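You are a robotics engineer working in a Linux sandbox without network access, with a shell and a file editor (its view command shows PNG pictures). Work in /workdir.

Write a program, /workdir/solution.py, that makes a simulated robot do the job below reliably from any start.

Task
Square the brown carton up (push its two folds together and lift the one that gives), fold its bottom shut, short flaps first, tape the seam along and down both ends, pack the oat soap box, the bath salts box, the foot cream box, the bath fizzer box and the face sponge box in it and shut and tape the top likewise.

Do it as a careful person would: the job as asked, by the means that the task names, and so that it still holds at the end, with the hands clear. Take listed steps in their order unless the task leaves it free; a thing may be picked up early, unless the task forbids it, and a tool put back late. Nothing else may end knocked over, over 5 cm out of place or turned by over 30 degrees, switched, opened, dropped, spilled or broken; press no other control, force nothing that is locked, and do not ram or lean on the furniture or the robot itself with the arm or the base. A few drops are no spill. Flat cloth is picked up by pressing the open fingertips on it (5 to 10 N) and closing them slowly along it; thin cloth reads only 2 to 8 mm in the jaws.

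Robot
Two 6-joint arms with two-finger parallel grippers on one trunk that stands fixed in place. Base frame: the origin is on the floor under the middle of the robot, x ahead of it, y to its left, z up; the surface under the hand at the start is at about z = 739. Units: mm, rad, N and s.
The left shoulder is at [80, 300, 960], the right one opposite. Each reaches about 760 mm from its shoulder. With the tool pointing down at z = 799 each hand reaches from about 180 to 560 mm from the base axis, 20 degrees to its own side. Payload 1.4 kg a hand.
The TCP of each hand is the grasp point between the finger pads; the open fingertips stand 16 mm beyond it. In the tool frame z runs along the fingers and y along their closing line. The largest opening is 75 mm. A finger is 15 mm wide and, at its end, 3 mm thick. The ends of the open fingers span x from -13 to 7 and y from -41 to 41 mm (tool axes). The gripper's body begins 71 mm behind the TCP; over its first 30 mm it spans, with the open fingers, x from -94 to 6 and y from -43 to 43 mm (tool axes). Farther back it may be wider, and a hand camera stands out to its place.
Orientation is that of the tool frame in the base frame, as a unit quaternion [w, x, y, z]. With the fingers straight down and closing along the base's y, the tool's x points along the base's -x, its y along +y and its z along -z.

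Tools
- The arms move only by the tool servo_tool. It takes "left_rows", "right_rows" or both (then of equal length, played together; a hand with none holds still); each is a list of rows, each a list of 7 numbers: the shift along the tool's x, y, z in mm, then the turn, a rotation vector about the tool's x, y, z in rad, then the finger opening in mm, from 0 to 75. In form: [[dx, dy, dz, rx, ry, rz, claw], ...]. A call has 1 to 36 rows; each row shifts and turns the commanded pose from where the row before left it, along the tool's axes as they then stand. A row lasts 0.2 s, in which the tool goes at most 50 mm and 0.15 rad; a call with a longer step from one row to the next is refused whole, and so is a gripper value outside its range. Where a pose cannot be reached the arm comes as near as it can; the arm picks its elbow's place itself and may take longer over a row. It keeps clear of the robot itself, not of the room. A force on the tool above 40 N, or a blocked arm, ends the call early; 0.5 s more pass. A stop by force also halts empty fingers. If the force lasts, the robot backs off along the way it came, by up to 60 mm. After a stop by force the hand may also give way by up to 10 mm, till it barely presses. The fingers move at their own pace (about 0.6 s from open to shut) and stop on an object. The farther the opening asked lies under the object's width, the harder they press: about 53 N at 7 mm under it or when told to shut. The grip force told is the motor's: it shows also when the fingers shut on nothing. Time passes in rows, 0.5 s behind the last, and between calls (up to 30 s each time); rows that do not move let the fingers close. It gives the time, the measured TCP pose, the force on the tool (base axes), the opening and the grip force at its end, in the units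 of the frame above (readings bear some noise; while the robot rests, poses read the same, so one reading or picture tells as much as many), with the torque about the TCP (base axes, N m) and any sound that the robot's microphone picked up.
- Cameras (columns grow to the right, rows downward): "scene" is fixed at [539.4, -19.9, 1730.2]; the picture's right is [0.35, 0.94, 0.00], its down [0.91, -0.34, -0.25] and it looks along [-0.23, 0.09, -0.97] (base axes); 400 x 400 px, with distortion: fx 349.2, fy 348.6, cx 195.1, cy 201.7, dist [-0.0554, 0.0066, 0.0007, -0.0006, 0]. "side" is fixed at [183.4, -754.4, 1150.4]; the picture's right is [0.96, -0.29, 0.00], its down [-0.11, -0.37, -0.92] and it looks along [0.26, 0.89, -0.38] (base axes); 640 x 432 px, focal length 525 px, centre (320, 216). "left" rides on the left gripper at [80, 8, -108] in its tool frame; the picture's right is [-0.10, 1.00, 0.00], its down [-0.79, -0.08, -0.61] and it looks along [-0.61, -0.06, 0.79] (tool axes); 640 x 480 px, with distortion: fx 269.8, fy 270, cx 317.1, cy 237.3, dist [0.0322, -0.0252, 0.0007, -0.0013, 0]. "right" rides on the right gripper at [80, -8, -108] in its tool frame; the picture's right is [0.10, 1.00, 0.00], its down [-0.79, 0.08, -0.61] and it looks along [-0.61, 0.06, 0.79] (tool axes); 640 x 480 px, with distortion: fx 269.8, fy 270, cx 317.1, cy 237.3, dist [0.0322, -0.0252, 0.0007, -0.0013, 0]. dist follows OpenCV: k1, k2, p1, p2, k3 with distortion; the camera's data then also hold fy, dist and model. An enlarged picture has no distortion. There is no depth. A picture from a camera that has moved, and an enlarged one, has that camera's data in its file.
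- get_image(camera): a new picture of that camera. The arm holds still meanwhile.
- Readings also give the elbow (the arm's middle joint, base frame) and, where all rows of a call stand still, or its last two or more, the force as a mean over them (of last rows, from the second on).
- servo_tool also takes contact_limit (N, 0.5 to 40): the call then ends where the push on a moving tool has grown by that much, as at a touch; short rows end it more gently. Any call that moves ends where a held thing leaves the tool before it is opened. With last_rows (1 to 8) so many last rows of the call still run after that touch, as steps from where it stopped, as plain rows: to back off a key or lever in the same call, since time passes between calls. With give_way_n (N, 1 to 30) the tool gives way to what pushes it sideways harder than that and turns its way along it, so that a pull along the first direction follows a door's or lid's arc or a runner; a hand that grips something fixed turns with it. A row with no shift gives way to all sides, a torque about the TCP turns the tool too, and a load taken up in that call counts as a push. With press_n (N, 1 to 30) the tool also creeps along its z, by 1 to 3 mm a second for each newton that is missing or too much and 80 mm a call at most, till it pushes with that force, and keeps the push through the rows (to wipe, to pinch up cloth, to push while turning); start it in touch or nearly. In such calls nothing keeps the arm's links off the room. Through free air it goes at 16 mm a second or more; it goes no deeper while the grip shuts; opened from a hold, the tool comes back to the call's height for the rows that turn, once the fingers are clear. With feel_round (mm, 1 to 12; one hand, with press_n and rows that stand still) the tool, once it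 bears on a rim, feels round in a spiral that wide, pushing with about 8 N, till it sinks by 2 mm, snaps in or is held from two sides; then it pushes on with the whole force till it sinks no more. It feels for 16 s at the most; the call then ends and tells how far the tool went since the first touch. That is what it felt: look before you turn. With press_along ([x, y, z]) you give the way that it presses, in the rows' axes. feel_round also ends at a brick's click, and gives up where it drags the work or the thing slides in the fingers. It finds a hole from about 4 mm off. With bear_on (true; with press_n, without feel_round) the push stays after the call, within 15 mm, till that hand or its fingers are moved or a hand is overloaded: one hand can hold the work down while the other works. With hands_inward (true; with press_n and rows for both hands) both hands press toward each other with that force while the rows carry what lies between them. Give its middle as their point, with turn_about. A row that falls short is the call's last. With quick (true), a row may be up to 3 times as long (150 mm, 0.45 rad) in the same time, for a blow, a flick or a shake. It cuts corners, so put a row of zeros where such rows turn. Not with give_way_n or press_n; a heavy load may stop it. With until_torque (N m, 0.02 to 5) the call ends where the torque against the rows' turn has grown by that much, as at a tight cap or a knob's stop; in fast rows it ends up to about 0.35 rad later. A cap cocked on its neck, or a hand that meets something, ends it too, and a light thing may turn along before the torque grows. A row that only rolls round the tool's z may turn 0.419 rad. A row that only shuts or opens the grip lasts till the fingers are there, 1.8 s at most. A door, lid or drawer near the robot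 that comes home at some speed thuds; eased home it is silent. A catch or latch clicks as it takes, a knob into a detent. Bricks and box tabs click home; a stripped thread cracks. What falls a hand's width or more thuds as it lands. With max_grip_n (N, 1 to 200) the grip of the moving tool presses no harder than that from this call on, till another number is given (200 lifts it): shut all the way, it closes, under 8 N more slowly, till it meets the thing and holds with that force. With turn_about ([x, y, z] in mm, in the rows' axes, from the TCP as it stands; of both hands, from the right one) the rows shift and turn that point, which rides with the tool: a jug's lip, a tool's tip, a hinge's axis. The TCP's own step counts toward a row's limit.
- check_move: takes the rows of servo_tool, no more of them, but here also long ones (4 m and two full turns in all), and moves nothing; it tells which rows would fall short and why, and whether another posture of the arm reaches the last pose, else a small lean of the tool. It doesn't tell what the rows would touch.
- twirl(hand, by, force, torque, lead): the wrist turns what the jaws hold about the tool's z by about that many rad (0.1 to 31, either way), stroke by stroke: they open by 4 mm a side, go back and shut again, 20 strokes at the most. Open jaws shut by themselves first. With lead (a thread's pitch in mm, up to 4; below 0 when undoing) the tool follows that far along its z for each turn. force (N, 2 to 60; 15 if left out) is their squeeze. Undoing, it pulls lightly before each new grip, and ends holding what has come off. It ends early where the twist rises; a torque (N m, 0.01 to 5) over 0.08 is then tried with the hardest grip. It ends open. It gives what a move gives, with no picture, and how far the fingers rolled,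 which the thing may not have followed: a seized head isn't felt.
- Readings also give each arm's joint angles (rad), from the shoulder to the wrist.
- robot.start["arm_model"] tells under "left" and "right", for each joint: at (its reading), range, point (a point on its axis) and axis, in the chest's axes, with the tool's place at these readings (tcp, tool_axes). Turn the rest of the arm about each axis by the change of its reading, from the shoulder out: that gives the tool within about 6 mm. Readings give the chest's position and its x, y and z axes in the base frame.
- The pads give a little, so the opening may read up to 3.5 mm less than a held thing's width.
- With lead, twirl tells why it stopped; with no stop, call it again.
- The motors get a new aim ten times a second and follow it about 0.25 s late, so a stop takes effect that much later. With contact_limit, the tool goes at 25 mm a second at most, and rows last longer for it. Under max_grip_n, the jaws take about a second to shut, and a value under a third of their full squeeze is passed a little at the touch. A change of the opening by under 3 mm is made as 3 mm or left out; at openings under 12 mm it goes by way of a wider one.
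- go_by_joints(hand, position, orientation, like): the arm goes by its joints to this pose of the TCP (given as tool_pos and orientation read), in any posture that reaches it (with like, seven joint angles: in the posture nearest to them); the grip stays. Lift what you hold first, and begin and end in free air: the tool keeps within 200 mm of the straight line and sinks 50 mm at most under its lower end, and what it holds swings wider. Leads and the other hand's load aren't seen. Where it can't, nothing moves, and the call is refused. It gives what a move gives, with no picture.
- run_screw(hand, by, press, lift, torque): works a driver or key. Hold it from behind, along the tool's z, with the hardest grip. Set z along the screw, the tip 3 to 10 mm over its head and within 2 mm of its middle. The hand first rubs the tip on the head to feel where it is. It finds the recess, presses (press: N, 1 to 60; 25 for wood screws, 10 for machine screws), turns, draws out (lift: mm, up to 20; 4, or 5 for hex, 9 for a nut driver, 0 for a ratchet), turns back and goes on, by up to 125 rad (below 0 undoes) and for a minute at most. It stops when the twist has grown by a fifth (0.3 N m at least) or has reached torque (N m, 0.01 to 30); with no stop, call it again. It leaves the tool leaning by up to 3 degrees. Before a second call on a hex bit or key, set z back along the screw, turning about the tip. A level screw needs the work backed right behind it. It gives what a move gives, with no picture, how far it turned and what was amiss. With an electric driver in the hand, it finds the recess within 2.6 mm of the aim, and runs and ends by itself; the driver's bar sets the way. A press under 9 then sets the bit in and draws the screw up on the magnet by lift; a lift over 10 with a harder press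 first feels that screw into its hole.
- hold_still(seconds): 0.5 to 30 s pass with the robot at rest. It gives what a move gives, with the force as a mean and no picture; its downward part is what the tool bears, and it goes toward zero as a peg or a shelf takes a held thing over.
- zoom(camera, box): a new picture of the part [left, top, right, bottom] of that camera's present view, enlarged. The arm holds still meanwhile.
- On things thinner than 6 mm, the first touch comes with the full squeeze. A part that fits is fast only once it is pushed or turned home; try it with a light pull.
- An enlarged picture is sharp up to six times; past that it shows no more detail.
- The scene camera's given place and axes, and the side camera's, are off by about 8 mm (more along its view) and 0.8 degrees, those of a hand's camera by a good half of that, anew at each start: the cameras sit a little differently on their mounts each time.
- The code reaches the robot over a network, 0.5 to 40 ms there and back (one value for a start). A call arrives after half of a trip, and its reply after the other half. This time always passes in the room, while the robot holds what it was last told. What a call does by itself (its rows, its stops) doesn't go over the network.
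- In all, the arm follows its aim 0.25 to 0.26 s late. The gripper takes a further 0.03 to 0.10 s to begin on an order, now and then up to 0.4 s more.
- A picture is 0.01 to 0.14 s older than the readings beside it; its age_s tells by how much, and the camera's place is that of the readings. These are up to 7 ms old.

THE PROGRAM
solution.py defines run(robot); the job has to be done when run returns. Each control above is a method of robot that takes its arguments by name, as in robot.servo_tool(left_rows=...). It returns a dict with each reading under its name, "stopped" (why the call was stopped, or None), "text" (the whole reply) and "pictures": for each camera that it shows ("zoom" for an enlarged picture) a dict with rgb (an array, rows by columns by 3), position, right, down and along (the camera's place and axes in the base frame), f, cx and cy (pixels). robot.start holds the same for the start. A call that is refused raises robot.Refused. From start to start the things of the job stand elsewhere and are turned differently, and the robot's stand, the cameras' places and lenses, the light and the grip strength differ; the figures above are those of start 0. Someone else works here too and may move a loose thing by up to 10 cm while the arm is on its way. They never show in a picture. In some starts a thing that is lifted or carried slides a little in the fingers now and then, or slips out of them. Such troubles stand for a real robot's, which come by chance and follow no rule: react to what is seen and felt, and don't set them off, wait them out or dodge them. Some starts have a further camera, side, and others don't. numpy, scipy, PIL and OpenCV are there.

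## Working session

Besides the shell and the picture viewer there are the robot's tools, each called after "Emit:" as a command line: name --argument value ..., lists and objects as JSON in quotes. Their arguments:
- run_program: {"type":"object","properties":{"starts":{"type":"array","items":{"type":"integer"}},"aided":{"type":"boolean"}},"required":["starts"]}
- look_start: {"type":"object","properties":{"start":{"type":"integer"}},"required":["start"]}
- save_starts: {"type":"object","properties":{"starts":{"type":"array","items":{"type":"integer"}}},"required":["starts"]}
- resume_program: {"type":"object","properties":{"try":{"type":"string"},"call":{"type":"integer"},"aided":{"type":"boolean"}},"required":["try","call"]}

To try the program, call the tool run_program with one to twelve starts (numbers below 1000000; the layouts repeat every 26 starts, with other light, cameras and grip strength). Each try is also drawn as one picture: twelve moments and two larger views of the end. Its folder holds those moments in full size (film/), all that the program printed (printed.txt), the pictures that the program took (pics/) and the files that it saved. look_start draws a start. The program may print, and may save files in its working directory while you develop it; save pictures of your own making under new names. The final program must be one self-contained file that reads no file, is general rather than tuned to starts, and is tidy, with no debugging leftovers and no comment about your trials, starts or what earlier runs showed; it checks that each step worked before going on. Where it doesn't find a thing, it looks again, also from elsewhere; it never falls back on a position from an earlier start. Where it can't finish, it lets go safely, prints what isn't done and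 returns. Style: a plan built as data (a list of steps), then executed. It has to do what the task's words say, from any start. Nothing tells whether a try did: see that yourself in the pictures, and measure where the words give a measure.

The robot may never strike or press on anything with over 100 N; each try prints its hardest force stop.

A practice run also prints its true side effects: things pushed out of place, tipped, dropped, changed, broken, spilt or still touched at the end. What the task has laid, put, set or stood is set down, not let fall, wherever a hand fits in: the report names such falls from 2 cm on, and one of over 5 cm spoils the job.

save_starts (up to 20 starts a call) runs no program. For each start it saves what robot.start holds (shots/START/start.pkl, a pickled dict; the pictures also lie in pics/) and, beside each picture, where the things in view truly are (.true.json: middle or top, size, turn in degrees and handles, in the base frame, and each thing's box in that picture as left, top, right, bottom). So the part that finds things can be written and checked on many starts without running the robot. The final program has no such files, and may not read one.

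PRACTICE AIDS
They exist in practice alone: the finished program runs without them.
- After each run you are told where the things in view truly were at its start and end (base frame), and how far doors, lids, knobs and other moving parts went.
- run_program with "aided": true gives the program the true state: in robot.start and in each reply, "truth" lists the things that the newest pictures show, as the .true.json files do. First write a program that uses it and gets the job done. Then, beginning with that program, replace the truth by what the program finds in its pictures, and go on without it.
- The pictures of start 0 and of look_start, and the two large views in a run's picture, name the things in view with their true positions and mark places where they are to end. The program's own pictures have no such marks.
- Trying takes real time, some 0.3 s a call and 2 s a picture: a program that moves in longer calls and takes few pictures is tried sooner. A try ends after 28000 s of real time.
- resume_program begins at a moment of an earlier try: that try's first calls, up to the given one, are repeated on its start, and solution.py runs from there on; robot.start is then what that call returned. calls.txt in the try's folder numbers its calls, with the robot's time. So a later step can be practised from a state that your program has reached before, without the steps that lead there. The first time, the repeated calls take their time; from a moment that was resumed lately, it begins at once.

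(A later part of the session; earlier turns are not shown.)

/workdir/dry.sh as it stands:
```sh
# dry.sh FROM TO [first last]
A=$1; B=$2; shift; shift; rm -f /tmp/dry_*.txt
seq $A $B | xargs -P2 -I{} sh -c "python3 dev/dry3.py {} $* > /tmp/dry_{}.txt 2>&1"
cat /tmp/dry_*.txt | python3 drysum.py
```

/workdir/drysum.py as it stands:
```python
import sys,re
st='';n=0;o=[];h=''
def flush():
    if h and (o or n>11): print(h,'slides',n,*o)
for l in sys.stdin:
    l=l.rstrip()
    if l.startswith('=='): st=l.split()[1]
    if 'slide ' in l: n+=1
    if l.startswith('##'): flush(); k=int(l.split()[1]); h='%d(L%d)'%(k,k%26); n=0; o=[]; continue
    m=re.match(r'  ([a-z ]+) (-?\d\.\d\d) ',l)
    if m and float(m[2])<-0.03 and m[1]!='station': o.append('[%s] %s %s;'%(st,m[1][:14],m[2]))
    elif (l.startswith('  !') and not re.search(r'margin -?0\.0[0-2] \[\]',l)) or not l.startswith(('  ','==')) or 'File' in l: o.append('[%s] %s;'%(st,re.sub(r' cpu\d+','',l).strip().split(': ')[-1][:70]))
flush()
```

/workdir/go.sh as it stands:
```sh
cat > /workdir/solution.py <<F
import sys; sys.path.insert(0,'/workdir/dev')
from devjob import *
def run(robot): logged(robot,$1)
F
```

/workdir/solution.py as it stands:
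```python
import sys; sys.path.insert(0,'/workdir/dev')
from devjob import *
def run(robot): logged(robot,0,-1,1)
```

```bash
cd /workdir && (sh dry.sh 111 136 > /tmp/drysum.txt 2>&1 &) ; cat src/e_paths.py
```

```text
from d_find import *

# ---------------------------------------------------------------- paths of the hands
# Each function gives {hand: [aims]}; the first aim of a path is clear of the work.


def tip_aim(frame, point, R, grip=0, force=ZERO, near=()):
    """An aim for the fingertips, with place, axes and force given in a frame."""
    return Aim(frame @ tip_at(vec(*point), R), grip, frame.R @ force, near)


def leaning(hand, point, lean):
    """Tool axes that point down and lean away from the hand's shoulder."""
    return turn(UP, heading(point - SHOULDER * (1, SIDE[hand], 1))) @ turn(EY, -lean) @ DOWN


def sliding(body, course, hand, point, out, force, lean, tilt, roll):
    """One of two fingertips that lead a body through some poses; it bears on a point of a face.

    The fingers are tilted toward that face, and rolled from where their flat side would meet it.
    """
    def aim(at, gap, lift, push):
        normal, R = at.R @ out, leaning(hand, at @ point, lean)
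        if tilt:
            R = axes(-normal, np.cross(normal, R[:, 2])) @ turn(EX, tilt - 90)
        near = [body._replace(pose=at @ course[0].inverse() @ body.pose)]
        return Aim(tip_at(at @ point + gap * normal + lift * UP, R @ turn(UP, roll)), 0, -push * normal, near)

    first = [aim(course[0], *step) for step in ((30, 50, 0), (12, 0, 0), (5, 0, 0), (0, 0, 2))]
    last = [aim(course[-1], *step) for step in ((12, 0, 0), (30, 50, 0))]
    return {hand: first + [aim(at, 0, 0, force) for at in course] + last}


def squaring(carton, trays, hand, along, lean, ahead, crease=9):
    """Down beside both folds, into them, up with the right one, and on till the carton is square.

    While it is flat, one right fingertip stands on the table and the other is as high as the crease.
    Once it has opened, the right fingers straddle the fold and roll with it, lest it wedge between them.
    The left ones slide up to their fold nearly upright, as a leaning tip would dig in, and then lean away
    from the rising wall.
    """
    table, start = carton.flat @ Pose((8 * carton.is_flat - 75, along, -7)), 90 - carton.skew
    first, down, wide = (19, -4 * UP, round(crease / sin(lean) - 4)) if carton.is_flat else (5, ZERO, 56)

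    def aim(s, point, force=ZERO, angle=0):
        rolled = lean if carton.is_flat else np.interp(max(angle, start), (60, 90), (24, lean))
        slant, grip = (np.interp(angle, (35, 70), (10, lean)), 0) if s > 0 else (-rolled, wide)
        R = axes(vec(sin(slant), ahead + angle / 400, -cos(slant)), -EY)
        beside = vec(cos(slant), 0, sin(slant)) if carton.is_flat else vec(-cos(slant), 0, 0.2 + sin(slant))
        return tip_aim(table, point + grip / 2 * beside, R, grip, force, trays)

    def corner(angle):
        return vec(112 + 150 * cos(angle), 0, 4 + 150 * sin(angle))

    def squeeze(angle):
        return np.interp(angle, (30, 50, 70, 90), (first, 8, 5.5, 4.5)) * unit(corner(angle) + (110, 0, -4))

    fold, other, push = vec(-113, 0, 2), corner(start) + (1, 0, -2), squeeze(start)
    angles = np.maximum((10, 22, 35, 50, 70, 90), start)
    if hand == "left":
        return [aim(1, fold + (-20, 0, 70)), aim(1, fold - 17 * EX, -3 * UP), aim(1, fold, vec(5, 0, -2)),
                aim(1, fold, push * EX - 3 * UP), *(aim(1, fold, squeeze(a) * EX - 2 * UP, a) for a in angles)]
    return [aim(-1, other + (12, 0, 70)), aim(-1, other - down + vec(16, 0, 4) * (not carton.is_flat), down),
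            aim(-1, other - down, down - 2 * unit(push)), aim(-1, other - down, down - push),
            *(aim(-1, corner(a), -squeeze(a), a) for a in angles)]


def overbending(flat, square):
    """Press the raised corner on, far past square, so that the creases set."""
    def aim(angle, down, left, lift=0):
        shift = flat.R @ (150 * cos(angle), 0, 150 * sin(angle) - 150 + lift)
        return Aim(square + shift, None, -flat.R @ (left, 0, down))

    return {"right": [aim(92, 15, 3), aim(105, 14, 2), aim(120, 10, 2), aim(136, 9, 2.5, 5),
                      *(aim(angle, 0, 0, 8) for angle in (135, 120, 105, 90)), aim(80, 0, 0, 60)]}


def flap_grasp(hinge, bend, swing, flip, off):
    """The tool pose that holds a flap by its faces, or is off it; its hinge runs along x, with y into the carton."""
    z = turn(EY, swing) @ -UP
    return hinge @ Pose(ZERO, turn(EX, -bend)) @ Pose((62 + off) * UP, axes(z, flip * np.cross(z, EY))).back(off / 3)


def standing(carton, last, hand, swing, flip):
    """Take the upper long flap of the lying carton, tip it up, carry it by that flap and set it down."""
    first, foot = carton.pose, carton.foot

    def aim(pose, bend, grip, weight=0, off=0):
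        return Aim(flap_grasp(pose @ Pose((0, -77, 51)), bend, swing, flip, off), grip, weight * UP)

    def tipped(angle):
        return first @ Pose((0, 79, -foot), turn(EX, angle)) @ Pose((0, -79, foot))

    before = aim(first + -15 * UP, -22, 70)._replace(near=Carton(first + -15 * UP, (0, 0, 0, -22)).panels()[4:8])
    path = [Aim(before.pose + first.R @ (0, -17, 42), 70), before]
    if last:
        path += [aim(first, -22, 20), aim(tipped(10), -12, 12), aim(tipped(16), -6, 0, 1), aim(tipped(22), 0, 0, 1)]
        for t in (0.25, 0.5, 0.75, 1):
            pose = tipped(22).toward(last, t)
            lowest = pose.p[2] - np.abs(pose.R[2]) @ (114, 79, foot)
            path.append(aim(pose + (last.p[2] - foot + 32 - lowest) * UP, 0, 0, 1.5))
        path += [aim(last, 0, 0), aim(last, 0, 40, off=40)]
    return {hand: path}


def creasing(carton, k, hand, swing, flip, along):
    """Pinch a flap and turn it in, which breaks its crease with no push on the carton."""
    hinge = carton.pose @ level(0, 0, 0, 90 * k) @ level((112, 77)[k % 2], along, (47, 51)[k % 2], 90)
    near, start = [panel for other, panel in enumerate(carton.panels()[4:8]) if other != k], carton.flaps[k]

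    def aim(bend, grip, off=0):
        return Aim(flap_grasp(hinge, bend, swing, flip, off), grip, ZERO, near)

    return {hand: [aim(start, 50, 34), aim(start, 50), aim(start, 0), aim(25, 0), aim(48, 0), aim(28, 0),
                   aim(28, 40), aim(28, 40, 34)]}


def short_folding(carton, hand, ahead, twist):
    """The fingertips press a creased short flap far in."""
    s, path = SIDE[hand], []
    near = [Block(pose, half + 3 * EX) for pose, half in Carton(carton.pose).panels()[5:8:2]]
    for angle in np.maximum((10, 35, 60, 80, 100, 120, 140), carton.flaps[1 - s] - 15):
        z = np.tan(np.radians([-s * 36, -np.interp(angle, (30, 100), (ahead, 0)), -45]))
        out, normal = vec(-s * sin(angle), 0, cos(angle)), vec(s * cos(angle), 0, sin(angle))
        path.append(tip_aim(carton.top, vec(110 * s, 0, -4) + 55 * out + 6 * normal, turn(UP, twist) @ axes(z, s * EX),
                            0, -min(6, 3 * len(path)) * normal, near))
    return {hand: [Aim(path[0].pose.back(35), 0), *path]}


def ridge(R):
    """The edge of the shut fingers that faces -x: its angle from upright, and its run in y for each mm of that slope."""
    corners = np.array([(x, y, -87) for x in (-78, 6) for y in (-18, 18)]) @ R.T
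    return max((heading((z, -x)), y / math.hypot(x, z)) for x, y, z in corners)


ROOFS = [(R, *ridge(R)) for R in TURNS if R[2, 2] > -0.6 and 56 < ridge(R)[0] < 68 and abs(ridge(R)[1]) < 1.5]


def long_folding(carton, side, along, hand, roof):
    """Fold one long flap in under the sloping side of the fingers, which keep clear of the other."""
    R, slope, run = roof
    hinge = carton.top @ level(along, 77 * side, 0, 90 * side)
    other = carton.top @ Pose((0, -77 * side, 0), turn(EX, -side * carton.flaps[2 + side])) @ Pose(37 * UP)
    near = [Block(other, vec(110, 2, 38)), Block(carton.pose, vec(114, 79, 47))]

    def aim(angle, force):
        out, face = vec(-sin(angle), 0, cos(angle)), max(angle, slope)
        point, normal = 45 * out, vec(cos(face), 0, sin(face))
        if angle < slope:
            point = 75 * out + np.interp(angle, (0, 55), (20, 30)) * vec(sin(slope), 0, -cos(slope))
        return tip_aim(hinge, point + 5 * normal - 22 * run * EY, R, 0, -force * unit(normal + 0.7 * UP),
                       near if angle < 80 else near[:1])

    start = max(18, carton.flaps[2 - side] - 4)
    path = [aim(*step) for step in ((start, 0), (40, 4), (55, 5), (70, 8), (88, 13), (60, 0))]
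    return {hand: [Aim(path[0].pose + 60 * UP, 0), *path, Aim(path[-1].pose + hinge.R @ (25, 0, 70), 0)]}


def holding(carton, lean):
    """One open finger on each long flap presses both shut."""
    top, middle = carton.top, np.clip(37.5 * (sin(carton.flaps[3]) - sin(carton.flaps[1])), -6, 6)
    R = axes(vec(-sin(lean), 0, -cos(lean)), EX)
    course = ((1, 100, 75, 0), (1, 66, 75, 0), (1, 45, 75, 3), (0.5, 25, 65, 8), (0, 4, 50, 17))
    return {"left": [tip_aim(top, (55, share * middle, z), R, grip, -force * UP)
                     for share, z, grip, force in course]}


def steadying(top, R, along):
    """The left fingertips press on the far edge of the shut carton, beside the gun's way."""
    near = [Block(top @ Pose(-51 * UP), vec(114, 79, 52))]
    course = (((along, -105, 50), 0), ((along, -56, 20), 0), ((along, -56, 5), 15))
    return {"left": [tip_aim(top, point, R, 0, -force * UP, near) for point, force in course]}


GUN_BALLS = np.array([(0, 0, z, 13) for z in (-18, 0, 18)] + [(-12, 22, z, 10) for z in (-18, 18)]
                     + [(HUB[0] + 29 * cos(a), HUB[1] + 29 * sin(a), 0, 28) for a in range(0, 360, 45)]
                     + [(-45, 12, 0, 26)] + [(x, HANDLE[1], 0, 17) for x in range(-170, -290, -28)], float)


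def gun_blocks(gun):
    return {"tape gun": Block(gun @ Pose((-75, 51, 0)), vec(87, 64, 29)),
            "handle": Block(gun @ Pose(HANDLE), vec(63, 11, 16))}


def gun_grasp(lean, flip):
    return Pose((-202 - 9 * flip, HANDLE[1], 0), axes(vec(sin(lean), 0, -cos(lean)), -flip * EX))


TAPING_GRASP = gun_grasp(8, -1)


Stroke = namedtuple("Stroke", "first last normal")
Stroke.__doc__ = "A run of the roller's middle between two (x, z, lean of the gun) over a face of the carton."
STRIP = [Stroke((-126, -48, 5), (-126, -6, 5), -EX), Stroke((-102, 15, 5), (-10, 15, 5), UP),
         Stroke((-18, 15, 5), (103, 15, 56), UP), Stroke((126, -12, 56), (126, -48, 56), EX)]
READY, TEAR = vec(-156, -54, 5), vec(150, 45, 56)


def gun_aim(top, place, grasp=TAPING_GRASP, force=ZERO):
    x, z, lean = place
    gun = Pose((x, 0, z), axes(EY, vec(-sin(lean), 0, -cos(lean))))
    return Aim(top @ gun @ grasp, 0, top.R @ force)


Slot = namedtuple("Slot", "side under gap depth squeeze")
Slot.__doc__ = """Where a box goes: toward which long wall, and on which other box; how far over that
it is let go, how far down its sides the fingers reach, and the grip (N) that holds it unharmed."""
SLOTS = {"bath salts box": Slot(-1, None, 10, 26, 28), "oat soap box": Slot(1, None, 12, 21, 24),
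         "foot cream box": Slot(0, None, 14, 16, 17), "face sponge box": Slot(-1, "bath salts box", 7, 19, 16),
         "bath fizzer box": Slot(1, "oat soap box", 7, 24, 22)}
FLOOR, BRIM = -45, 126
PACKER = "left"


def facings(half):
    """The turns of the tool over a box in which the jaws span it."""
    return [yaw for yaw in (0, 180, 90, 270) if half[0 if yaw % 180 else 1] < 30]


def gift_grasp(half, slot, facing, tilt, cant=0, twist=0):
    """The tool pose on a box, tilted about the jaws' line, which may be canted and twisted."""
    R = turn(UP, twist) @ turn(EX, cant) @ turn(EY, tilt) @ axes(-UP, EX)
    along, depth = (-1.4 * tilt, slot.depth) if abs(tilt) < 10 and not cant else ((8 + abs(twist) / 3) * sin(tilt), half[2] + 1)
    return level(0, 0, 0, facing) @ tip_at(vec(along, 0, half[2] - depth), R)


def squared(grasp):
    """A grasp after the shutting jaws have turned the thing square to them."""
    line = grasp.R[:, 1]
    return Pose(ZERO, Rotation.from_rotvec(np.cross(line, np.round(0.7 * line))).as_matrix()) @ grasp


def load(name, half, grasp):
    """The load that the tape gun is, or a box of this half size."""
    thing = grasp.inverse()
    if name in GIFTS:
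        corners = thing @ np.array(list(itertools.product(*zip(8 - half, half - 8))))
        return Load((name,), grasp, np.column_stack([corners, np.full(8, 10)]), 1, thing.p, TIP)
    balls = np.column_stack([thing @ GUN_BALLS[:, :3], GUN_BALLS[:, 3]])
    return Load((name, "handle"), grasp, balls, 4.6, thing @ (-125, 45, -3), thing.p)


def entering(carton, pose, hang, entry):
    """Down to a tool pose in the carton, with the fingers' thick roots midway between the flaps' edges.

    Over the flaps the tool leans outward by entry.
    """
    near = [Block(at, half + (2, 3, 0)) for at, half in carton.panels()[:8]]

    def aim(z, inward, lean):
        at = carton.pose @ (pose + (z - pose.p[2]) * UP)
        at = Pose(at.p, leaning(PACKER, at.p, lean) @ leaning(PACKER, at.p, 0).T @ at.R)
        aside = (1 - inward) * pose.back(62).p[1] - (carton.pose.inverse() @ at).back(62).p[1]
        return Aim(at + aside * carton.pose.R[:, 1], 0, ZERO, near)

    return {PACKER: [aim(BRIM + hang + 22, 0.8, entry), aim(BRIM - 15, 0.8, 0.5 * entry),
                     aim(BRIM - 64, 0.8, 0.1 * entry), aim(pose.p[2] + 28, 0, 0), aim(pose.p[2], 0, 0)]}


def placing(carton, half, slot, base, lean, tilt, yaw, entry):
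    box = Pose((0, slot.side * (24 + 1.15 * lean), FLOOR + base + slot.gap + half[2]),
               turn(EX, slot.side * lean) @ turn(UP, yaw))
    return entering(carton, box @ gift_grasp(half, slot, 0, tilt), 2 * half[2] + half[0] * sin(entry), entry)


def spreading(carton, across, yaw, entry):
    """The shut fingers go down between the two outer boxes."""
    return entering(carton, tip_at(vec(0, across, FLOOR + 23), turn(UP, yaw) @ DOWN), 20, entry)
```

```bash
cd /workdir && cat src/f_bench.py
```

```text
from e_paths import *

# ---------------------------------------------------------------- what is on the table

SURVEY = [(-0.03, 0.13, 2.53, -0.35, 1.13, 1.62), (-0.01, 0.46, 1.95, 0.53, 0.68, 1.43),
          (1.0, 0.56, 0.96, 1.33, 1.82, 1.69), (0.84, 0.83, 0.83, 1.18, 1.72, -0.83),
          (0.89, -0.08, 2.62, 0, 2.41, -1.8), (0.24, 0.25, 1.26, 1.36, 1.21, -1.45)]
EASY = 0.25
MOVES = vec(*itertools.product(range(-270, 181, 30), range(-240, 241, 40), range(-88, 89, 8)))
NUDGES = vec(*itertools.product((0, 15, -15), (0, 10, -10, 20, -20), (0, 4, -4)))
Ways = namedtuple("Ways", "make options load", defaults=(NO_LOAD,))
Ways.__doc__ = "The paths make(*option) that would do a thing, with this load in the right hand."


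def ways(make, *choices, load=NO_LOAD):
    return Ways(make, list(itertools.product(*choices)), load)


def together(left, right, match=lambda a, b: True):
    options = [pair for pair in itertools.product(left.options, right.options) if match(*pair)]
    return Ways(lambda a, b: {**left.make(*a), **right.make(*b)}, options)


def inside(block, area):
    """How far a block keeps from the edges of the one that it stands on."""
    at = area.pose.inverse() @ block.pose
    return (area.half - np.abs(at.p) - np.abs(at.R) @ block.half)[:2].min()


class Bench:
    """Keeps track of the things on the table, and chooses places and paths among them."""

    def __init__(self, robot):
        self.rig = Rig(robot)
        self.eyes = Eyes(self.rig)
        self.table = self.height = self.carton = self.gun = self.gun_home = None
        self.guesses, self.chosen, self.packed = [], [], {}

    def note(self, *what, **how):  # DEV
        pass  # DEV

    def survey(self):
        rig, eyes, height = self.rig, self.eyes, 739
        rig.blocks = {"table": Block(Pose((900, 0, 750)), vec(750, 1200, 80)),
                      "leaflet": Block(Pose((800, 0, 850)), vec(240, 900, 400)),
                      "wall": Block(Pose((400, 580, 1000)), vec(900, 200, 900))}
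        rig.park("right", "left")
        views = [eyes.look("scene", vec(520, y, height), 560) for y in (-330, 0, 330)]
        more = []
        for h, target in (("left", vec(470, 330, height)), ("right", vec(430, -520, height))):
            for q in SURVEY:
                rig.travel(h, Aim(tool_pose(h, q), 75))
                more.append(eyes.look(h))
            eyes.peer(h, target, 390)
            views.append(eyes.look(h))
            rig.park(h)
            views.append(eyes.look(h))
        self.height = eyes.calibrate(views + more, height)
        self.note("survey", views=views + more)  # DEV
        self.table = table = find_table(views + more, self.height)
        rig.blocks = {"table": table, "leaflet": find_leaflet(views, table),
                      "wall": Block(table.pose @ Pose((0, table.half[1] + 200, 0)), vec(1500, 200, 1500))}
        self.take_inventory(views)

    def take_inventory(self, views):
        blocks, table = self.rig.blocks, self.table
        self.gun = table.pose @ Pose(table.half * (0, -0.8, 1))
        self.see_gun(views)
        self.gun_home = self.gun
        blocks["tape tray"] = find_tray(views, (170, 335, 12), self.gun @ Pose((-140, 50, -29)))
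        spots = [spot(views, name, table, 22, 30, self.screens()) for name in GIFTS]
        places = [place for place, amount in spots if amount > 0.3]
        middle = np.median(places or [table.pose @ (table.half * (-0.5, 0.6, 1)) + 22 * UP], 0)
        close = self.eyes.watch(middle, hands=["left"])
        blocks["gift tray"] = tray = find_tray(views + close, (190, 280, 12), Pose(middle - 16 * UP))
        for name in GIFTS:
            blocks[name] = Block(tray.pose, GIFTS[name] / 2)
            self.see_gift(name, views + close)
        x, y, _ = (tray.pose.p + self.gun @ HANDLE) / 2
        self.guesses = [lying(level(x, y, self.height + 7, heading(self.gun @ HUB - tray.pose.p)), 0)]
        self.see_carton(views)

    def trays(self):
        return [block for name, block in self.rig.blocks.items() if name.endswith("tray")]

    def screens(self):
        return [block for name, block in self.rig.blocks.items()
                if name in ("leaflet", "tape gun", "handle", "carton")]

    def seek(self, what, find, place, views):
        """Find a thing in the given views, else in new ones of its place and of those beside it."""
        places = [place + y * self.table.pose.R[:, 1] for y in (0, 130, -130)]
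        others = (outlook(at) for at in places for outlook in (self.eyes.watch, self.eyes.overlook))
        for views in itertools.chain([views] if views else [], others):
            found = find(views, NEAR) or find(views, FAR)
            self.note(what, views=views, found=found)  # DEV
            if found:
                return found
        raise Failed("the %s is not to be seen" % what)

    def see_gun(self, views=None):
        def find(views, reach):
            return find_gun(views, self.table, self.gun if self.gun_home and reach == NEAR else None)
        self.mark("tape gun", self.seek("tape gun", find, self.gun @ HUB, views))

    def see_gift(self, name, views=None):
        blocks = self.rig.blocks
        x, y, _ = place = blocks[name].pose.p
        sizes = [np.roll(2 * blocks[name].half, k) for k in range(1 if views else 3)]

        def find(views, reach):
            area = self.table if reach == FAR else Block(Pose((x, y, self.height)), vec(60, 60, 0))
            return find_gift(views, area, name, sizes, blocks["gift tray"], self.screens())
        blocks[name] = self.seek(name, find, place, views)

    def see(self, name, views=None):
        """Find the tape gun or a box again; gives its pose."""
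        if name in GIFTS:
            self.see_gift(name, views)
        else:
            self.see_gun(views)
        return self.place(name)

    def place(self, name):
        return self.rig.blocks[name].pose if name in GIFTS else self.gun

    def mark(self, name, pose):
        blocks = self.rig.blocks
        if name in GIFTS:
            blocks[name] = blocks[name]._replace(pose=pose)
        else:
            self.gun = pose
            blocks.update(gun_blocks(pose))

    def see_packed(self, name, box, views):
        """Note where a box lies in the carton's frame, if its edges show near where it should."""
        frame, walls = self.carton.pose, self.carton.panels()[:8]
        pose, support = Tracer(views, None, walls).locate(solid(2 * box.half), frame @ box.pose, 24, range(-12, 13, 4), 4)
        self.note(name, views=views, found=pose, option=support)  # DEV
        if support < 0.45:
            raise Failed("the %s does not show in the carton" % name)
        self.packed[name] = box._replace(pose=frame.inverse() @ pose)
        self.rig.blocks.pop(name, None)

    def see_lost(self, name):
        """Look for a box in the carton, and else beside it."""
        carton, sizes = self.carton, [np.roll(GIFTS[name], k) for k in range(3)]
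        self.eyes.peer(PACKER, carton.pose.p, 380, (0, 25))
        views = [self.eyes.look(PACKER), *self.eyes.watch(carton.pose.p)]
        floor = Block(carton.pose @ Pose((FLOOR + self.base(name) - 7) * UP), vec(100, 65, 0))
        box = find_gift(views, floor, name, sizes, None, carton.panels()[:8])
        self.note(name, views=views, found=box)  # DEV
        if box:
            self.packed[name] = box._replace(pose=carton.pose.inverse() @ box.pose)
            self.rig.blocks.pop(name, None)
        else:
            self.see_gift(name)

    def base(self, name):
        """How high over the carton's floor a box is to rest."""
        under = self.packed.get(SLOTS[name].under)
        return 2 * under.half[2] if under else 0

    def see_load(self, hand, pivot=ZERO, swing=6):
        """Measure how a load has shifted in the fingers, and swung about a point of the tool's frame."""
        arm, tool = self.rig.arms[hand], self.rig.pose(hand)
        name, view = arm.load.names[0], self.eyes.look(hand)
        view.free[:] = np.inf
        half = self.rig.blocks[name].half

        def held(x):
            return tool @ Pose(pivot + x[:3], turn(EY, x[3])) @ Pose(-pivot) @ arm.load.grasp.inverse()

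        if name in GIFTS:
            x = Tracer([view], name).refine(lambda x: [Block(held(x), half)], (7, 1, 2, swing))
        else:
            x = fit_reel(view, held, (7, 1.5, 0, swing))
        arm.load = load(name, half, held(x * (1, 0, 1, 1)).inverse() @ tool)
        self.note("load", option=tuple(x.round(1)), views=[view])  # DEV
        return norm(x[:3])

    def see_carton(self, views=None):
        """Find the carton in whichever of the guessed states fits best."""
        def find(views, reach):
            tracer = Tracer(views)
            for yaw in (0, 90, -90, 180) if reach == FAR and self.guesses[0].below else [0]:
                fits = [find_carton(tracer, guess.moved((0, 0, yaw)), reach) for guess in self.guesses]
                carton, support = max(fits, key=lambda fit: fit[1])
                self.supports = [fit[1] for fit in fits]  # DEV
                if support > 0.48:
                    return carton.at(carton.pose) if yaw else carton
        self.expect(self.seek("carton", find, self.guesses[0].pose.p, views))

    def expect(self, carton, *others):
        self.carton, self.guesses = carton, [carton, *others]
        self.rig.blocks["carton"] = carton.bounds()

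    def rate(self, ways, ignore=(), **limits):
        """The ease of the best of some ways, its option and its paths."""
        arm = self.rig.arms["right"]
        held, arm.load = arm.load, ways.load
        best = self.rig.best(ways.make, ways.options, ("carton", "other arm", *ignore), **limits)
        arm.load = held
        return best

    def choose(self, purpose, ways, ignore=(), enough=EASY + 0.1, least=-0.15):
        """The option and the paths of the best of some ways."""
        ease, option, paths = self.rate(ways, ignore, least=least, enough=enough)
        self.note(purpose, ease=ease, option=option)  # DEV
        if not paths:
            raise Failed("the arms have no room for " + purpose)
        self.chosen = [option]
        return option, paths

    def room(self, block, own=("carton",), overhang=0):
        """How far a block on the table is from its edge, from other things and from a hand at the gun."""
        points = stretches([block]).mean(1)
        balls = np.column_stack([points, np.zeros(len(points))])
        others = [Block(b.pose, b.half + {"leaflet": 0, "handle": (20, 20, 60)}.get(name, 60 * UP))
                  for name, b in self.rig.blocks.items() if name not in ("table", *own)]
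        return min(inside(block, self.table) + overhang, *(block_gap(balls, other) for other in others + ROBOT_BLOCKS))

    def spots(self, name, half, wish):
        """The free poses on its tray and on the table for a thing's foot, those near a wish first."""
        tray, table = "gift tray" if name in GIFTS else "tape tray", self.table
        block = self.rig.blocks[tray]
        places = [(block.pose @ Pose((x, y, 1)), tray) for x in (0, -28, 28) for y in range(-110, 111, 22)]
        places += [(table.pose @ Pose(table.half * (-1, 0, 1) + (x, y, 0)), None)
                   for x in range(75, 400, 45) for y in range(-520, 521, 26)]
        for place, under in sorted(places, key=lambda spot: norm((spot[0].p - wish)[:2]) + 150 * (not spot[1]))[:180]:
            for yaw in range(0, 360, 15 if name in GIFTS else 5):
                foot = Block(place @ level(*half * UP, yaw), half)
                if (not under or inside(foot, block) > 20) and self.room(foot, (name, "handle", under)) > 25:
                    yield foot.pose

    def station(self, carton, needs, space=lambda carton: [carton]):
        """A place near a carton's with room for space(carton), where needs(carton) can be done."""
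        def cost(move):
            return 0.08 * move.any() + norm(move * (1, 1, 2)) / 3000 + max(0, 410 - carton.pose.p[0] - move[0]) / 1500

        overhang = 45 if carton.below else 0 if carton.is_upright else 55
        best, chosen, found = -0.4, ZERO, carton
        between = MOVES + self.rig.random.uniform(0.3, 0.7, 3) * (30, 40, 8)
        for moves in (MOVES, NUDGES, between, NUDGES):
            if moves is between and best + cost(chosen) > 0.14:
                break
            for move in sorted(moves + chosen * (moves is NUDGES), key=cost):
                least = best + cost(move)
                if least >= EASY:
                    break
                moved = carton.moved(move)
                room = min(self.room(state.bounds(), overhang=overhang) for state in space(moved))
                ease = min(EASY, (room + 8 * carton.is_flat) / 80)
                for need in needs(carton.at(moved.pose)) if ease > least else ():
                    ease = min(ease, self.rate(need, ["table"], enough=ease, least=least)[0])
                    if ease <= least:
                        break
                if ease > least:
                    best, chosen, found = ease - cost(move), move, moved
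        self.note("station", ease=best, option=(*found.pose.p[:2], heading(found.pose.R[:, 0]), apart(found.pose, carton.pose)))  # DEV
        return found
```

```bash
cd /workdir; ps aux | grep dry3 | head -5; ls /tmp/dry_*; cat /tmp/drysum.txt
```

```text
agent     2772  0.0  0.0   3660  2412 ?        S    19:15   0:00 xargs -P2 -I{} sh -c python3 dev/dry3.py {}  > /tmp/dry_{}.txt 2>&1
agent     2799  0.0  0.1   5260  4196 ?        S    19:16   0:00 sh -c python3 dev/dry3.py 113  > /tmp/dry_113.txt 2>&1
agent     2808  0.0  0.1   5260  4116 ?        S    19:19   0:00 sh -c python3 dev/dry3.py 115  > /tmp/dry_115.txt 2>&1
/tmp/dry_111.txt
/tmp/dry_112.txt
/tmp/dry_113.txt
/tmp/dry_114.txt
/tmp/dry_115.txt
```

```bash
cd /workdir && cat dev/devjob.py; sleep 540; ls /tmp/dry_*
```

```text
import sys,traceback,contextlib; sys.path.insert(0,'/workdir/dev')
from dbg import *
from g_job import *
def short(o):
    if isinstance(o,Pose): return '%d,%d/%d'%(*o.p[:2],heading(o.R[:,0]))
    if isinstance(o,(tuple,list)): return '('+' '.join(short(x) for x in o)+')'
    if isinstance(o,np.ndarray): return str(o[:,2].round(1)) if o.ndim==2 else str(o.round())
    return '%.3g'%o if isinstance(o,float) else str(o)
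def compare(s,what,f):
    T=s.rig.robot.T; I=lambda v:','.join('%d'%round(x) for x in v)
    if not f: return 'NOTHING '+I(100*np.array(s.supports if what=='carton' else []))
    P=getattr(f,'pose',f); o='%s az%d'%(I(P.p[:2]),heading(P.R[:,0]))+(' sk%.1f f%s q%s'%(f.skew,I(f.flaps),I(100*np.array(s.supports))) if what=='carton' else '')
    try:
        if what=='carton':
            c=true_carton(T,1 if f.below else -1); return o+' | err %s a%.1f sk%.1f f%s'%(I(P.p-c.pose.p),wrap(heading(P.R[:,0])-heading(c.pose.R[:,0])),c.skew,I(np.nan_to_num(c.flaps,nan=-99)))
        if what=='tape gun': t=T['red tape gun']; return o+' | err %s a%.1f'%(I(P@(-233,33,0)-t['handles'][0]),wrap(heading(P.R[:,0])-t['yaw']))
        t=T['brown carton' if 'flat' in what else what]; return o+' | err %s a%.1f'%(I(P@(-75*('flat' in what),0,0)-t['centre']),wrap(heading(P.R[:,0])-t['yaw'],90))
    except Exception: return o
class Dev(Job):
    def __init__(s,robot):
        spy=Spy(robot); old=spy.saved()
        if old: s.__dict__.update(old); s.rig.robot=spy; s.rig.reading=spy.start; s.rig.sounds=[]; s.__dict__.setdefault('packed',{}); s.__dict__.setdefault('guesses',[s.carton]); s.rig.blocks.pop('gun',0) and s.mark('tape gun',s.gun)
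        else:
            Job.__init__(s,spy); s.rig.cams={c:dict(p,rgb=np.zeros(np.shape(p['rgb'])[:2]+(1,),np.uint8)) for c,p in spy.start['pictures'].items() if c=='side'}
        def keep():
            s.rig.reading={k:v for k,v in s.rig.reading.items() if k!='pictures'}; return s.__dict__
        spy.keep=keep; s.t0=time.time()
        if DRY: robot.rig=s.rig; robot.job=s
    def note(s,what,ease=None,option=None,views=None,**k):
        if ease is not None or option is not None: print(' ',what,'' if ease is None else '%.2f'%ease,short(option),'cpu%d'%(time.time()-s.t0) if DRY else '',flush=True)
        if 'failed' in k:
            if not DRY:
                print('  tips',*[s.carton.top.inverse()@(s.rig.pose(h)@TIP) for h in SIDE if s.carton],[f.lineno for f in traceback.extract_tb(sys.exc_info()[2]) if 'g_job' in f.filename]); snap(s.rig,'#%d'%s.rig.robot.n,SIDE,s.carton and s.carton.pose.p)
                views=[s.eyes.look('scene',s.carton and s.carton.pose.p),*map(s.eyes.look,SIDE)]
            s.left-=1
            if not s.left: raise Stop()
        if DRY: return
        if 'snap' in k: snap(s.rig,'#%d %s'%(s.rig.robot.n,what),[h for h,a in s.rig.arms.items() if a.aim.grip<70],k['snap'])
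        if 'inside' in k:
            T=s.rig.robot.T; s.seenT={**getattr(s,'seenT',{}),**T}
            try: c=true_carton(T,1).pose
            except Exception: c=s.carton.pose+vec(-2,0,-1)
            print('   in:',*['%s %s %d'%(n.split()[1],(c.inverse()@T[n]['centre']).round().astype(int),wrap(T[n].get('yaw',0)-heading(c.R[:,0]),180)) for n in GIFTS if n in T and norm(c.p-T[n]['centre'])<120])
        if 'found' in k: print('   saw',what,compare(s,what,k['found']),flush=True)
        if views:
            with open('views.pkl','ab') as f: pickle.dump((what,views,s.rig.robot.T,s.carton,s.height,s.rig.blocks,{h:s.rig.pose(h) for h in SIDE}),f)
    def do(s,first=0,last=None,tries=4):
        first=first or s.rig.robot.step
        if last and last<0: last=first-last
        for k,step in list(enumerate(PLAN))[first:last]:
            s.rig.wait(.5); print('== %d %s (%.0f s, #%d)'%(k,' '.join(step.goal.split()[:4]),s.rig.reading['clock'],s.rig.robot.n),flush=True); s.rig.robot.save(True); s.left=tries
            if not s.attempt(step): print('GIVEN UP'); break
        if last is None: s.attempt(Step('clear',Job.let_go))
        s.rig.wait(.5); s.rig.robot.save(True)
class Stop(Exception): pass
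def logged(robot,*a):
    with open('log.txt','w') as f, contextlib.redirect_stdout(f):
        try: Dev(robot).do(*a)
        except Stop: print('STOPPED')
        except Exception: print('CRASH',traceback.format_exc()[-500:].replace('\n','|'))
    L=open('log.txt').read().splitlines(); k=''
    for l in L:
        if l.startswith('=='): k=l.split()[1]
        elif l and l[0] not in ' #': print('[%s]'%k,l if 'CRASH' in l else l.split(': ',1)[-1][:70])
    print('last step',k)
/tmp/dry_111.txt
/tmp/dry_112.txt
/tmp/dry_113.txt
/tmp/dry_114.txt
/tmp/dry_115.txt
/tmp/dry_116.txt
/tmp/dry_117.txt
/tmp/dry_118.txt
/tmp/dry_119.txt
/tmp/dry_120.txt
```

```bash
sleep 570; ls /tmp/dry_* | wc -l
```

```text
16
```

```bash
sleep 570; ls /tmp/dry_* | wc -l
```

```text
22
```

```bash
sleep 570; ls /tmp/dry_* | wc -l; cd /workdir; cat /tmp/dry_*.txt | python3 drysum.py
```

```text
26
113(L9) slides 11 [2] ! ('left', 651, 344, 293, 125) margin 0.23 ['gift tray']; [10] ! ('left', 651, 589, 574, 281, 228) margin 0.18 ['gift tray']; [12] ! ('left', 651, 593, 218, 122) margin 0.48 ['wall']; [12] ! ('left', 651, 593, 222) margin 0.53 ['wall']; [12] ! ('left', 651, 593, 228) margin 0.53 ['wall']; [12] ! ('left', 651, 593, 229) margin 0.56 ['wall']; [12] ! ('left', 651, 593, 238) margin 0.48 ['wall'];
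115(L11) slides 7 [10] ! ('left', 651, 589, 574, 281, 228) margin 0.07 ['gift tray'];
116(L12) slides 7 [2] ! ('left', 651, 344, 293, 125) margin 0.97 ['gift tray'];
118(L14) slides 12
121(L17) slides 9 [6] relay -0.08; [6] ! ('right', 651, 525, 218, 122) margin -0.07 []; [6] ! ('right', 651, 525, 228) margin -0.07 []; [6] ! ('right', 651, 525, 229) margin -0.07 []; [6] ! ('right', 651, 525, 238) margin -0.07 []; [6] ! ('right', 651, 531) margin -0.14 []; [6] ! ('right', 651, 545, 248, 122) margin -0.07 []; [6] ! ('right', 651, 545, 251) margin -0.07 []; [6] ! ('right', 651, 545, 255) margin -0.07 []; [6] ! ('right', 651, 545, 257, 242) margin -0.07 []; [6] ! ('right', 651, 545, 257, 243) margin -0.07 []; [6] ! ('right', 651, 545, 258) margin -0.07 [];
127(L23) slides 11 [6] ! ('right', 651, 531) margin -0.05 [];
130(L0) slides 9 [1] squaring -0.07;
131(L1) slides 8 [10] ! ('left', 651, 589, 574, 281, 228) margin 0.14 ['gift tray'];
133(L3) slides 9 [1] ! ('right', 651, 335, 293, 125) margin 0.85 ['tape tray']; [1] ! ('right', 651, 335, 318, 314) margin 0.85 ['tape tray']; [2] ! ('left', 651, 344, 293, 125) margin 0.28 ['gift tray'];
134(L4) slides 7 [12] ! ('left', 651, 589, 574, 281, 228) margin 0.18 ['gift tray']; [13] ! ('left', 651, 593, 228) margin 0.81 ['gift tray'];
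```

```bash
cd /workdir && sleep 60; cp -r src old/src108 && sh go.sh "0,None,5"
```

```text
(no output)
```

Emit:
run_program --starts '[78,80,82,88,95,97,101,84,87,79,83,92]' --aided true

```text
start 78: the program ran to its end; ended at 1781 s after 856 calls; force stops 0; side effects: none; picture: runs/108_start78/film.png
truly, at the start (base frame, mm): brown carton middle [398.0, -30.0, 744.0], turned -106.0 degrees; oat soap box middle [334.0, 368.0, 765.0], turned -111.0 degrees; brown carton inside top [355.0, -18.0, 821.0], turned -106.0 degrees; bath salts box middle [418.0, 337.0, 768.0], turned -106.0 degrees; foot cream box middle [344.0, 260.0, 765.0], turned 163.0 degrees; bath fizzer box middle [274.0, 200.0, 769.0], turned 157.0 degrees; face sponge box middle [359.0, 172.0, 764.0], turned 166.0 degrees; brown carton left bottom flap middle [326.0, 27.0, 751.0], turned to 0.0 degrees (shut 90.0, open 0.0); brown carton front bottom flap middle [313.0, -6.0, 744.0], turned to 0.0 degrees (shut 90.0, open 0.0); gift tray middle [348.0, 273.0, 749.0], turned 161.0 degrees; brown carton left wall middle [408.0, 4.0, 751.0], turned to 2.0 degrees (shut 90.0, open 0.0); brown carton back bottom flap middle [272.0, -151.0, 753.0], turned to 0.0 degrees (shut 90.0, open 0.0); brown carton right bottom flap middle [267.0, -185.0, 747.0], turned to -0.0 degrees (shut 90.0, open 0.0); brown carton back wall middle [358.0, -174.0, 753.0], turned to 178.0 degrees (shut 90.0, open 0.0); brown carton left top flap middle [489.0, -19.0, 751.0], turned to 0.0 degrees (shut 90.0, open 0.0); brown carton front top flap middle [484.0, -54.0, 744.0], turned to 0.0 degrees (shut 90.0, open 0.0)
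truly, at the end (base frame, mm): brown carton middle [524.0, -69.0, 795.0], turned -56.0 degrees; oat soap box middle [420.0, -140.0, 765.0], turned 124.0 degrees; brown carton inside top [460.0, -112.0, 750.0], turned -56.0 degrees; bath salts box middle [502.0, -87.0, 768.0], turned -56.0 degrees; foot cream box middle [458.0, -113.0, 765.0], turned 125.0 degrees; bath fizzer box middle [435.0, -128.0, 801.0], turned 34.0 degrees; face sponge box middle [492.0, -90.0, 802.0], turned 35.0 degrees; gift tray middle [348.0, 274.0, 749.0], turned 160.0 degrees; brown carton back top flap middle [430.0, -137.0, 845.0], turned to 90.2 degrees (shut 90.0, open 0.0); brown carton back wall middle [398.0, -158.0, 795.0], turned to 91.6 degrees (shut 90.0, open 0.0); brown carton right top flap middle [501.0, -175.0, 841.0], turned to 90.0 degrees (shut 90.0, open 0.0); brown carton left top flap middle [421.0, -52.0, 841.0], turned to 90.0 degrees (shut 90.0, open 0.0); brown carton front top flap middle [492.0, -90.0, 845.0], turned to 90.3 degrees (shut 90.0, open 0.0); red tape gun middle [453.0, -400.0, 778.0], turned -6.0 degrees; brown carton back bottom flap middle [430.0, -137.0, 744.0], turned to 90.0 degrees (shut 90.0, open 0.0); brown carton right wall middle [523.0, -206.0, 795.0], turned to 88.4 degrees (shut 90.0, open 0.0)
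truly, parts that move: brown carton left bottom flap turns from 90 (shut) to 0 (open) degrees: 0 at the start, -0.9 to 145.3 on the way, 89.7 at the end; brown carton front bottom flap turns from 90 (shut) to 0 (open) degrees: 0 at the start, 0 to 90.3 on the way, 90 at the end; brown carton left wall turns from 90 (shut) to 0 (open) degrees: 2 at the start, 2 to 135 on the way, 88.4 at the end; brown carton back bottom flap turns from 90 (shut) to 0 (open) degrees: 0 at the start, -3.5 to 90.4 on the way, 90 at the end; brown carton right bottom flap turns from 90 (shut) to 0 (open) degrees: -0 at the start, -0 to 147.5 on the way, 89.7 at the end; brown carton back wall turns from 90 (shut) to 0 (open) degrees: 178 at the start, 45 to 178 on the way, 91.6 at the end; brown carton left top flap turns from 90 (shut) to 0 (open) degrees: 0 at the start, -0.3 to 142.8 on the way, 90 at the end; brown carton front top flap turns from 90 (shut) to 0 (open) degrees: 0 at the start, -1.7 to 90.3 on the way, 90.3 at the end
last step 18

start 80: the program ran to its end; ended at 747 s after 393 calls; force stops 1, the hardest at 40 N; side effects: none; picture: runs/108_start80/film.png
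truly, at the start (base frame, mm): oat soap box middle [415.0, 304.0, 755.0], turned -89.0 degrees; brown carton inside top [429.0, -89.0, 811.0], turned -86.0 degrees; bath salts box middle [505.0, 306.0, 758.0], turned -84.0 degrees; foot cream box middle [465.0, 207.0, 755.0], turned -175.0 degrees; bath fizzer box middle [422.0, 125.0, 759.0], turned 179.0 degrees; face sponge box middle [512.0, 131.0, 754.0], turned -172.0 degrees; brown carton left bottom flap middle [386.0, -57.0, 741.0], turned to 0.0 degrees (shut 90.0, open 0.0); brown carton front bottom flap middle [385.0, -92.0, 734.0], turned to 0.0 degrees (shut 90.0, open 0.0); brown carton back bottom flap middle [396.0, -242.0, 743.0], turned to 0.0 degrees (shut 90.0, open 0.0); brown carton left wall middle [471.0, -51.0, 741.0], turned to 2.0 degrees (shut 90.0, open 0.0); brown carton right bottom flap middle [403.0, -277.0, 737.0], turned to -0.0 degrees (shut 90.0, open 0.0); gift tray middle [464.0, 221.0, 739.0], turned -177.0 degrees; brown carton back wall middle [485.0, -235.0, 743.0], turned to 178.0 degrees (shut 90.0, open 0.0); brown carton right wall middle [488.0, -270.0, 737.0], turned to 2.0 degrees (shut 90.0, open 0.0); brown carton left top flap middle [556.0, -44.0, 741.0], turned to 0.0 degrees (shut 90.0, open 0.0); brown carton front top flap middle [562.0, -79.0, 734.0], turned to 0.0 degrees (shut 90.0, open 0.0)
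truly, at the end (base frame, mm): brown carton middle [427.0, -142.0, 859.0], turned -35.0 degrees; oat soap box middle [415.0, 304.0, 755.0], turned -89.0 degrees; brown carton inside top [471.0, -79.0, 903.0], turned -35.0 degrees; bath salts box middle [505.0, 306.0, 758.0], turned -84.0 degrees; foot cream box middle [465.0, 207.0, 755.0], turned -175.0 degrees; bath fizzer box middle [423.0, 129.0, 759.0], turned -177.0 degrees; face sponge box middle [512.0, 131.0, 754.0], turned -172.0 degrees; tape tray middle [505.0, -504.0, 739.0], turned -107.0 degrees; red tape gun middle [508.0, -533.0, 771.0], turned -101.0 degrees; brown carton right top flap middle [563.0, -144.0, 774.0], turned to 0.0 degrees (shut 90.0, open 0.0); brown carton right wall middle [563.0, -144.0, 859.0], turned to 89.5 degrees (shut 90.0, open 0.0); brown carton front top flap middle [428.0, -141.0, 770.0], turned to 1.7 degrees (shut 90.0, open 0.0); brown carton right bottom flap middle [532.0, -122.0, 906.0], turned to 90.0 degrees (shut 90.0, open 0.0); brown carton left wall middle [380.0, -15.0, 859.0], turned to 89.5 degrees (shut 90.0, open 0.0); gift tray middle [464.0, 221.0, 739.0], turned -177.0 degrees; brown carton front bottom flap middle [449.0, -111.0, 909.0], turned to 90.3 degrees (shut 90.0, open 0.0)
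truly, parts that move: brown carton left bottom flap turns from 90 (shut) to 0 (open) degrees: 0 at the start, -0.8 to 144.9 on the way, 90 at the end; brown carton front bottom flap turns from 90 (shut) to 0 (open) degrees: 0 at the start, -1.2 to 90.3 on the way, 90.3 at the end; brown carton back bottom flap turns from 90 (shut) to 0 (open) degrees: 0 at the start, -2.2 to 90.3 on the way, 90.3 at the end; brown carton left wall turns from 90 (shut) to 0 (open) degrees: 2 at the start, 2 to 135 on the way, 89.5 at the end; brown carton right bottom flap turns from 90 (shut) to 0 (open) degrees: -0 at the start, -0 to 143.5 on the way, 90 at the end; brown carton back wall turns from 90 (shut) to 0 (open) degrees: 178 at the start, 45 to 178 on the way, 90.5 at the end; brown carton right wall turns from 90 (shut) to 0 (open) degrees: 2 at the start, 2 to 135 on the way, 89.5 at the end; brown carton left top flap turns from 90 (shut) to 0 (open) degrees: 0 at the start, 0 to 0.1 on the way, 0.1 at the end
[6] stopped in row 3 (left hand): the force on the tool passed its limit a
[6] the right hand has met something on its way
[6] the right hand has met something on its way
[6] the right hand has met something on its way
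[6] the right hand has met something on its way
[6] STOPPED
last step 6

start 82: the program ran to its end; ended at 1839 s after 958 calls; force stops 0; side effects: none; picture: runs/108_start82/film.png
truly, at the start (base frame, mm): brown carton middle [420.0, -104.0, 739.0], turned -93.0 degrees; oat soap box middle [530.0, 124.0, 760.0], turned 3.0 degrees; brown carton inside top [375.0, -101.0, 815.0], turned -93.0 degrees; bath salts box middle [524.0, 213.0, 763.0], turned 8.0 degrees; foot cream box middle [625.0, 177.0, 760.0], turned -83.0 degrees; bath fizzer box middle [709.0, 139.0, 764.0], turned -89.0 degrees; face sponge box middle [699.0, 228.0, 759.0], turned -80.0 degrees; brown carton front bottom flap middle [331.0, -99.0, 739.0], turned to 0.0 degrees (shut 90.0, open 0.0); brown carton left bottom flap middle [337.0, -64.0, 745.0], turned to 0.0 degrees (shut 90.0, open 0.0); brown carton back bottom flap middle [322.0, -248.0, 748.0], turned to 0.0 degrees (shut 90.0, open 0.0); brown carton left wall middle [422.0, -69.0, 745.0], turned to 2.0 degrees (shut 90.0, open 0.0); brown carton back wall middle [411.0, -254.0, 748.0], turned to 178.0 degrees (shut 90.0, open 0.0); brown carton right bottom flap middle [324.0, -283.0, 741.0], turned to -0.0 degrees (shut 90.0, open 0.0); brown carton right wall middle [409.0, -289.0, 741.0], turned to 2.0 degrees (shut 90.0, open 0.0); brown carton left top flap middle [507.0, -74.0, 745.0], turned to 0.0 degrees (shut 90.0, open 0.0); brown carton front top flap middle [508.0, -109.0, 739.0], turned to 0.0 degrees (shut 90.0, open 0.0)
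truly, at the end (base frame, mm): brown carton middle [537.0, -33.0, 789.0], turned -50.0 degrees; oat soap box middle [442.0, -116.0, 760.0], turned -50.0 degrees; brown carton inside top [478.0, -82.0, 745.0], turned -50.0 degrees; bath salts box middle [518.0, -53.0, 763.0], turned 130.0 degrees; foot cream box middle [478.0, -85.0, 760.0], turned -51.0 degrees; bath fizzer box middle [455.0, -103.0, 796.0], turned 128.0 degrees; face sponge box middle [511.0, -61.0, 797.0], turned -52.0 degrees; brown carton back top flap middle [451.0, -110.0, 840.0], turned to 90.3 degrees (shut 90.0, open 0.0); brown carton back wall middle [422.0, -134.0, 789.0], turned to 91.5 degrees (shut 90.0, open 0.0); brown carton right top flap middle [526.0, -141.0, 836.0], turned to 90.0 degrees (shut 90.0, open 0.0); brown carton left top flap middle [433.0, -27.0, 836.0], turned to 90.0 degrees (shut 90.0, open 0.0); red tape gun middle [350.0, -542.0, 773.0], turned -17.0 degrees; brown carton left wall middle [407.0, 2.0, 789.0], turned to 88.5 degrees (shut 90.0, open 0.0); brown carton front top flap middle [508.0, -57.0, 840.0], turned to 90.3 degrees (shut 90.0, open 0.0); brown carton back bottom flap middle [451.0, -110.0, 739.0], turned to 90.0 degrees (shut 90.0, open 0.0); tape tray middle [360.0, -544.0, 743.0], turned -110.0 degrees
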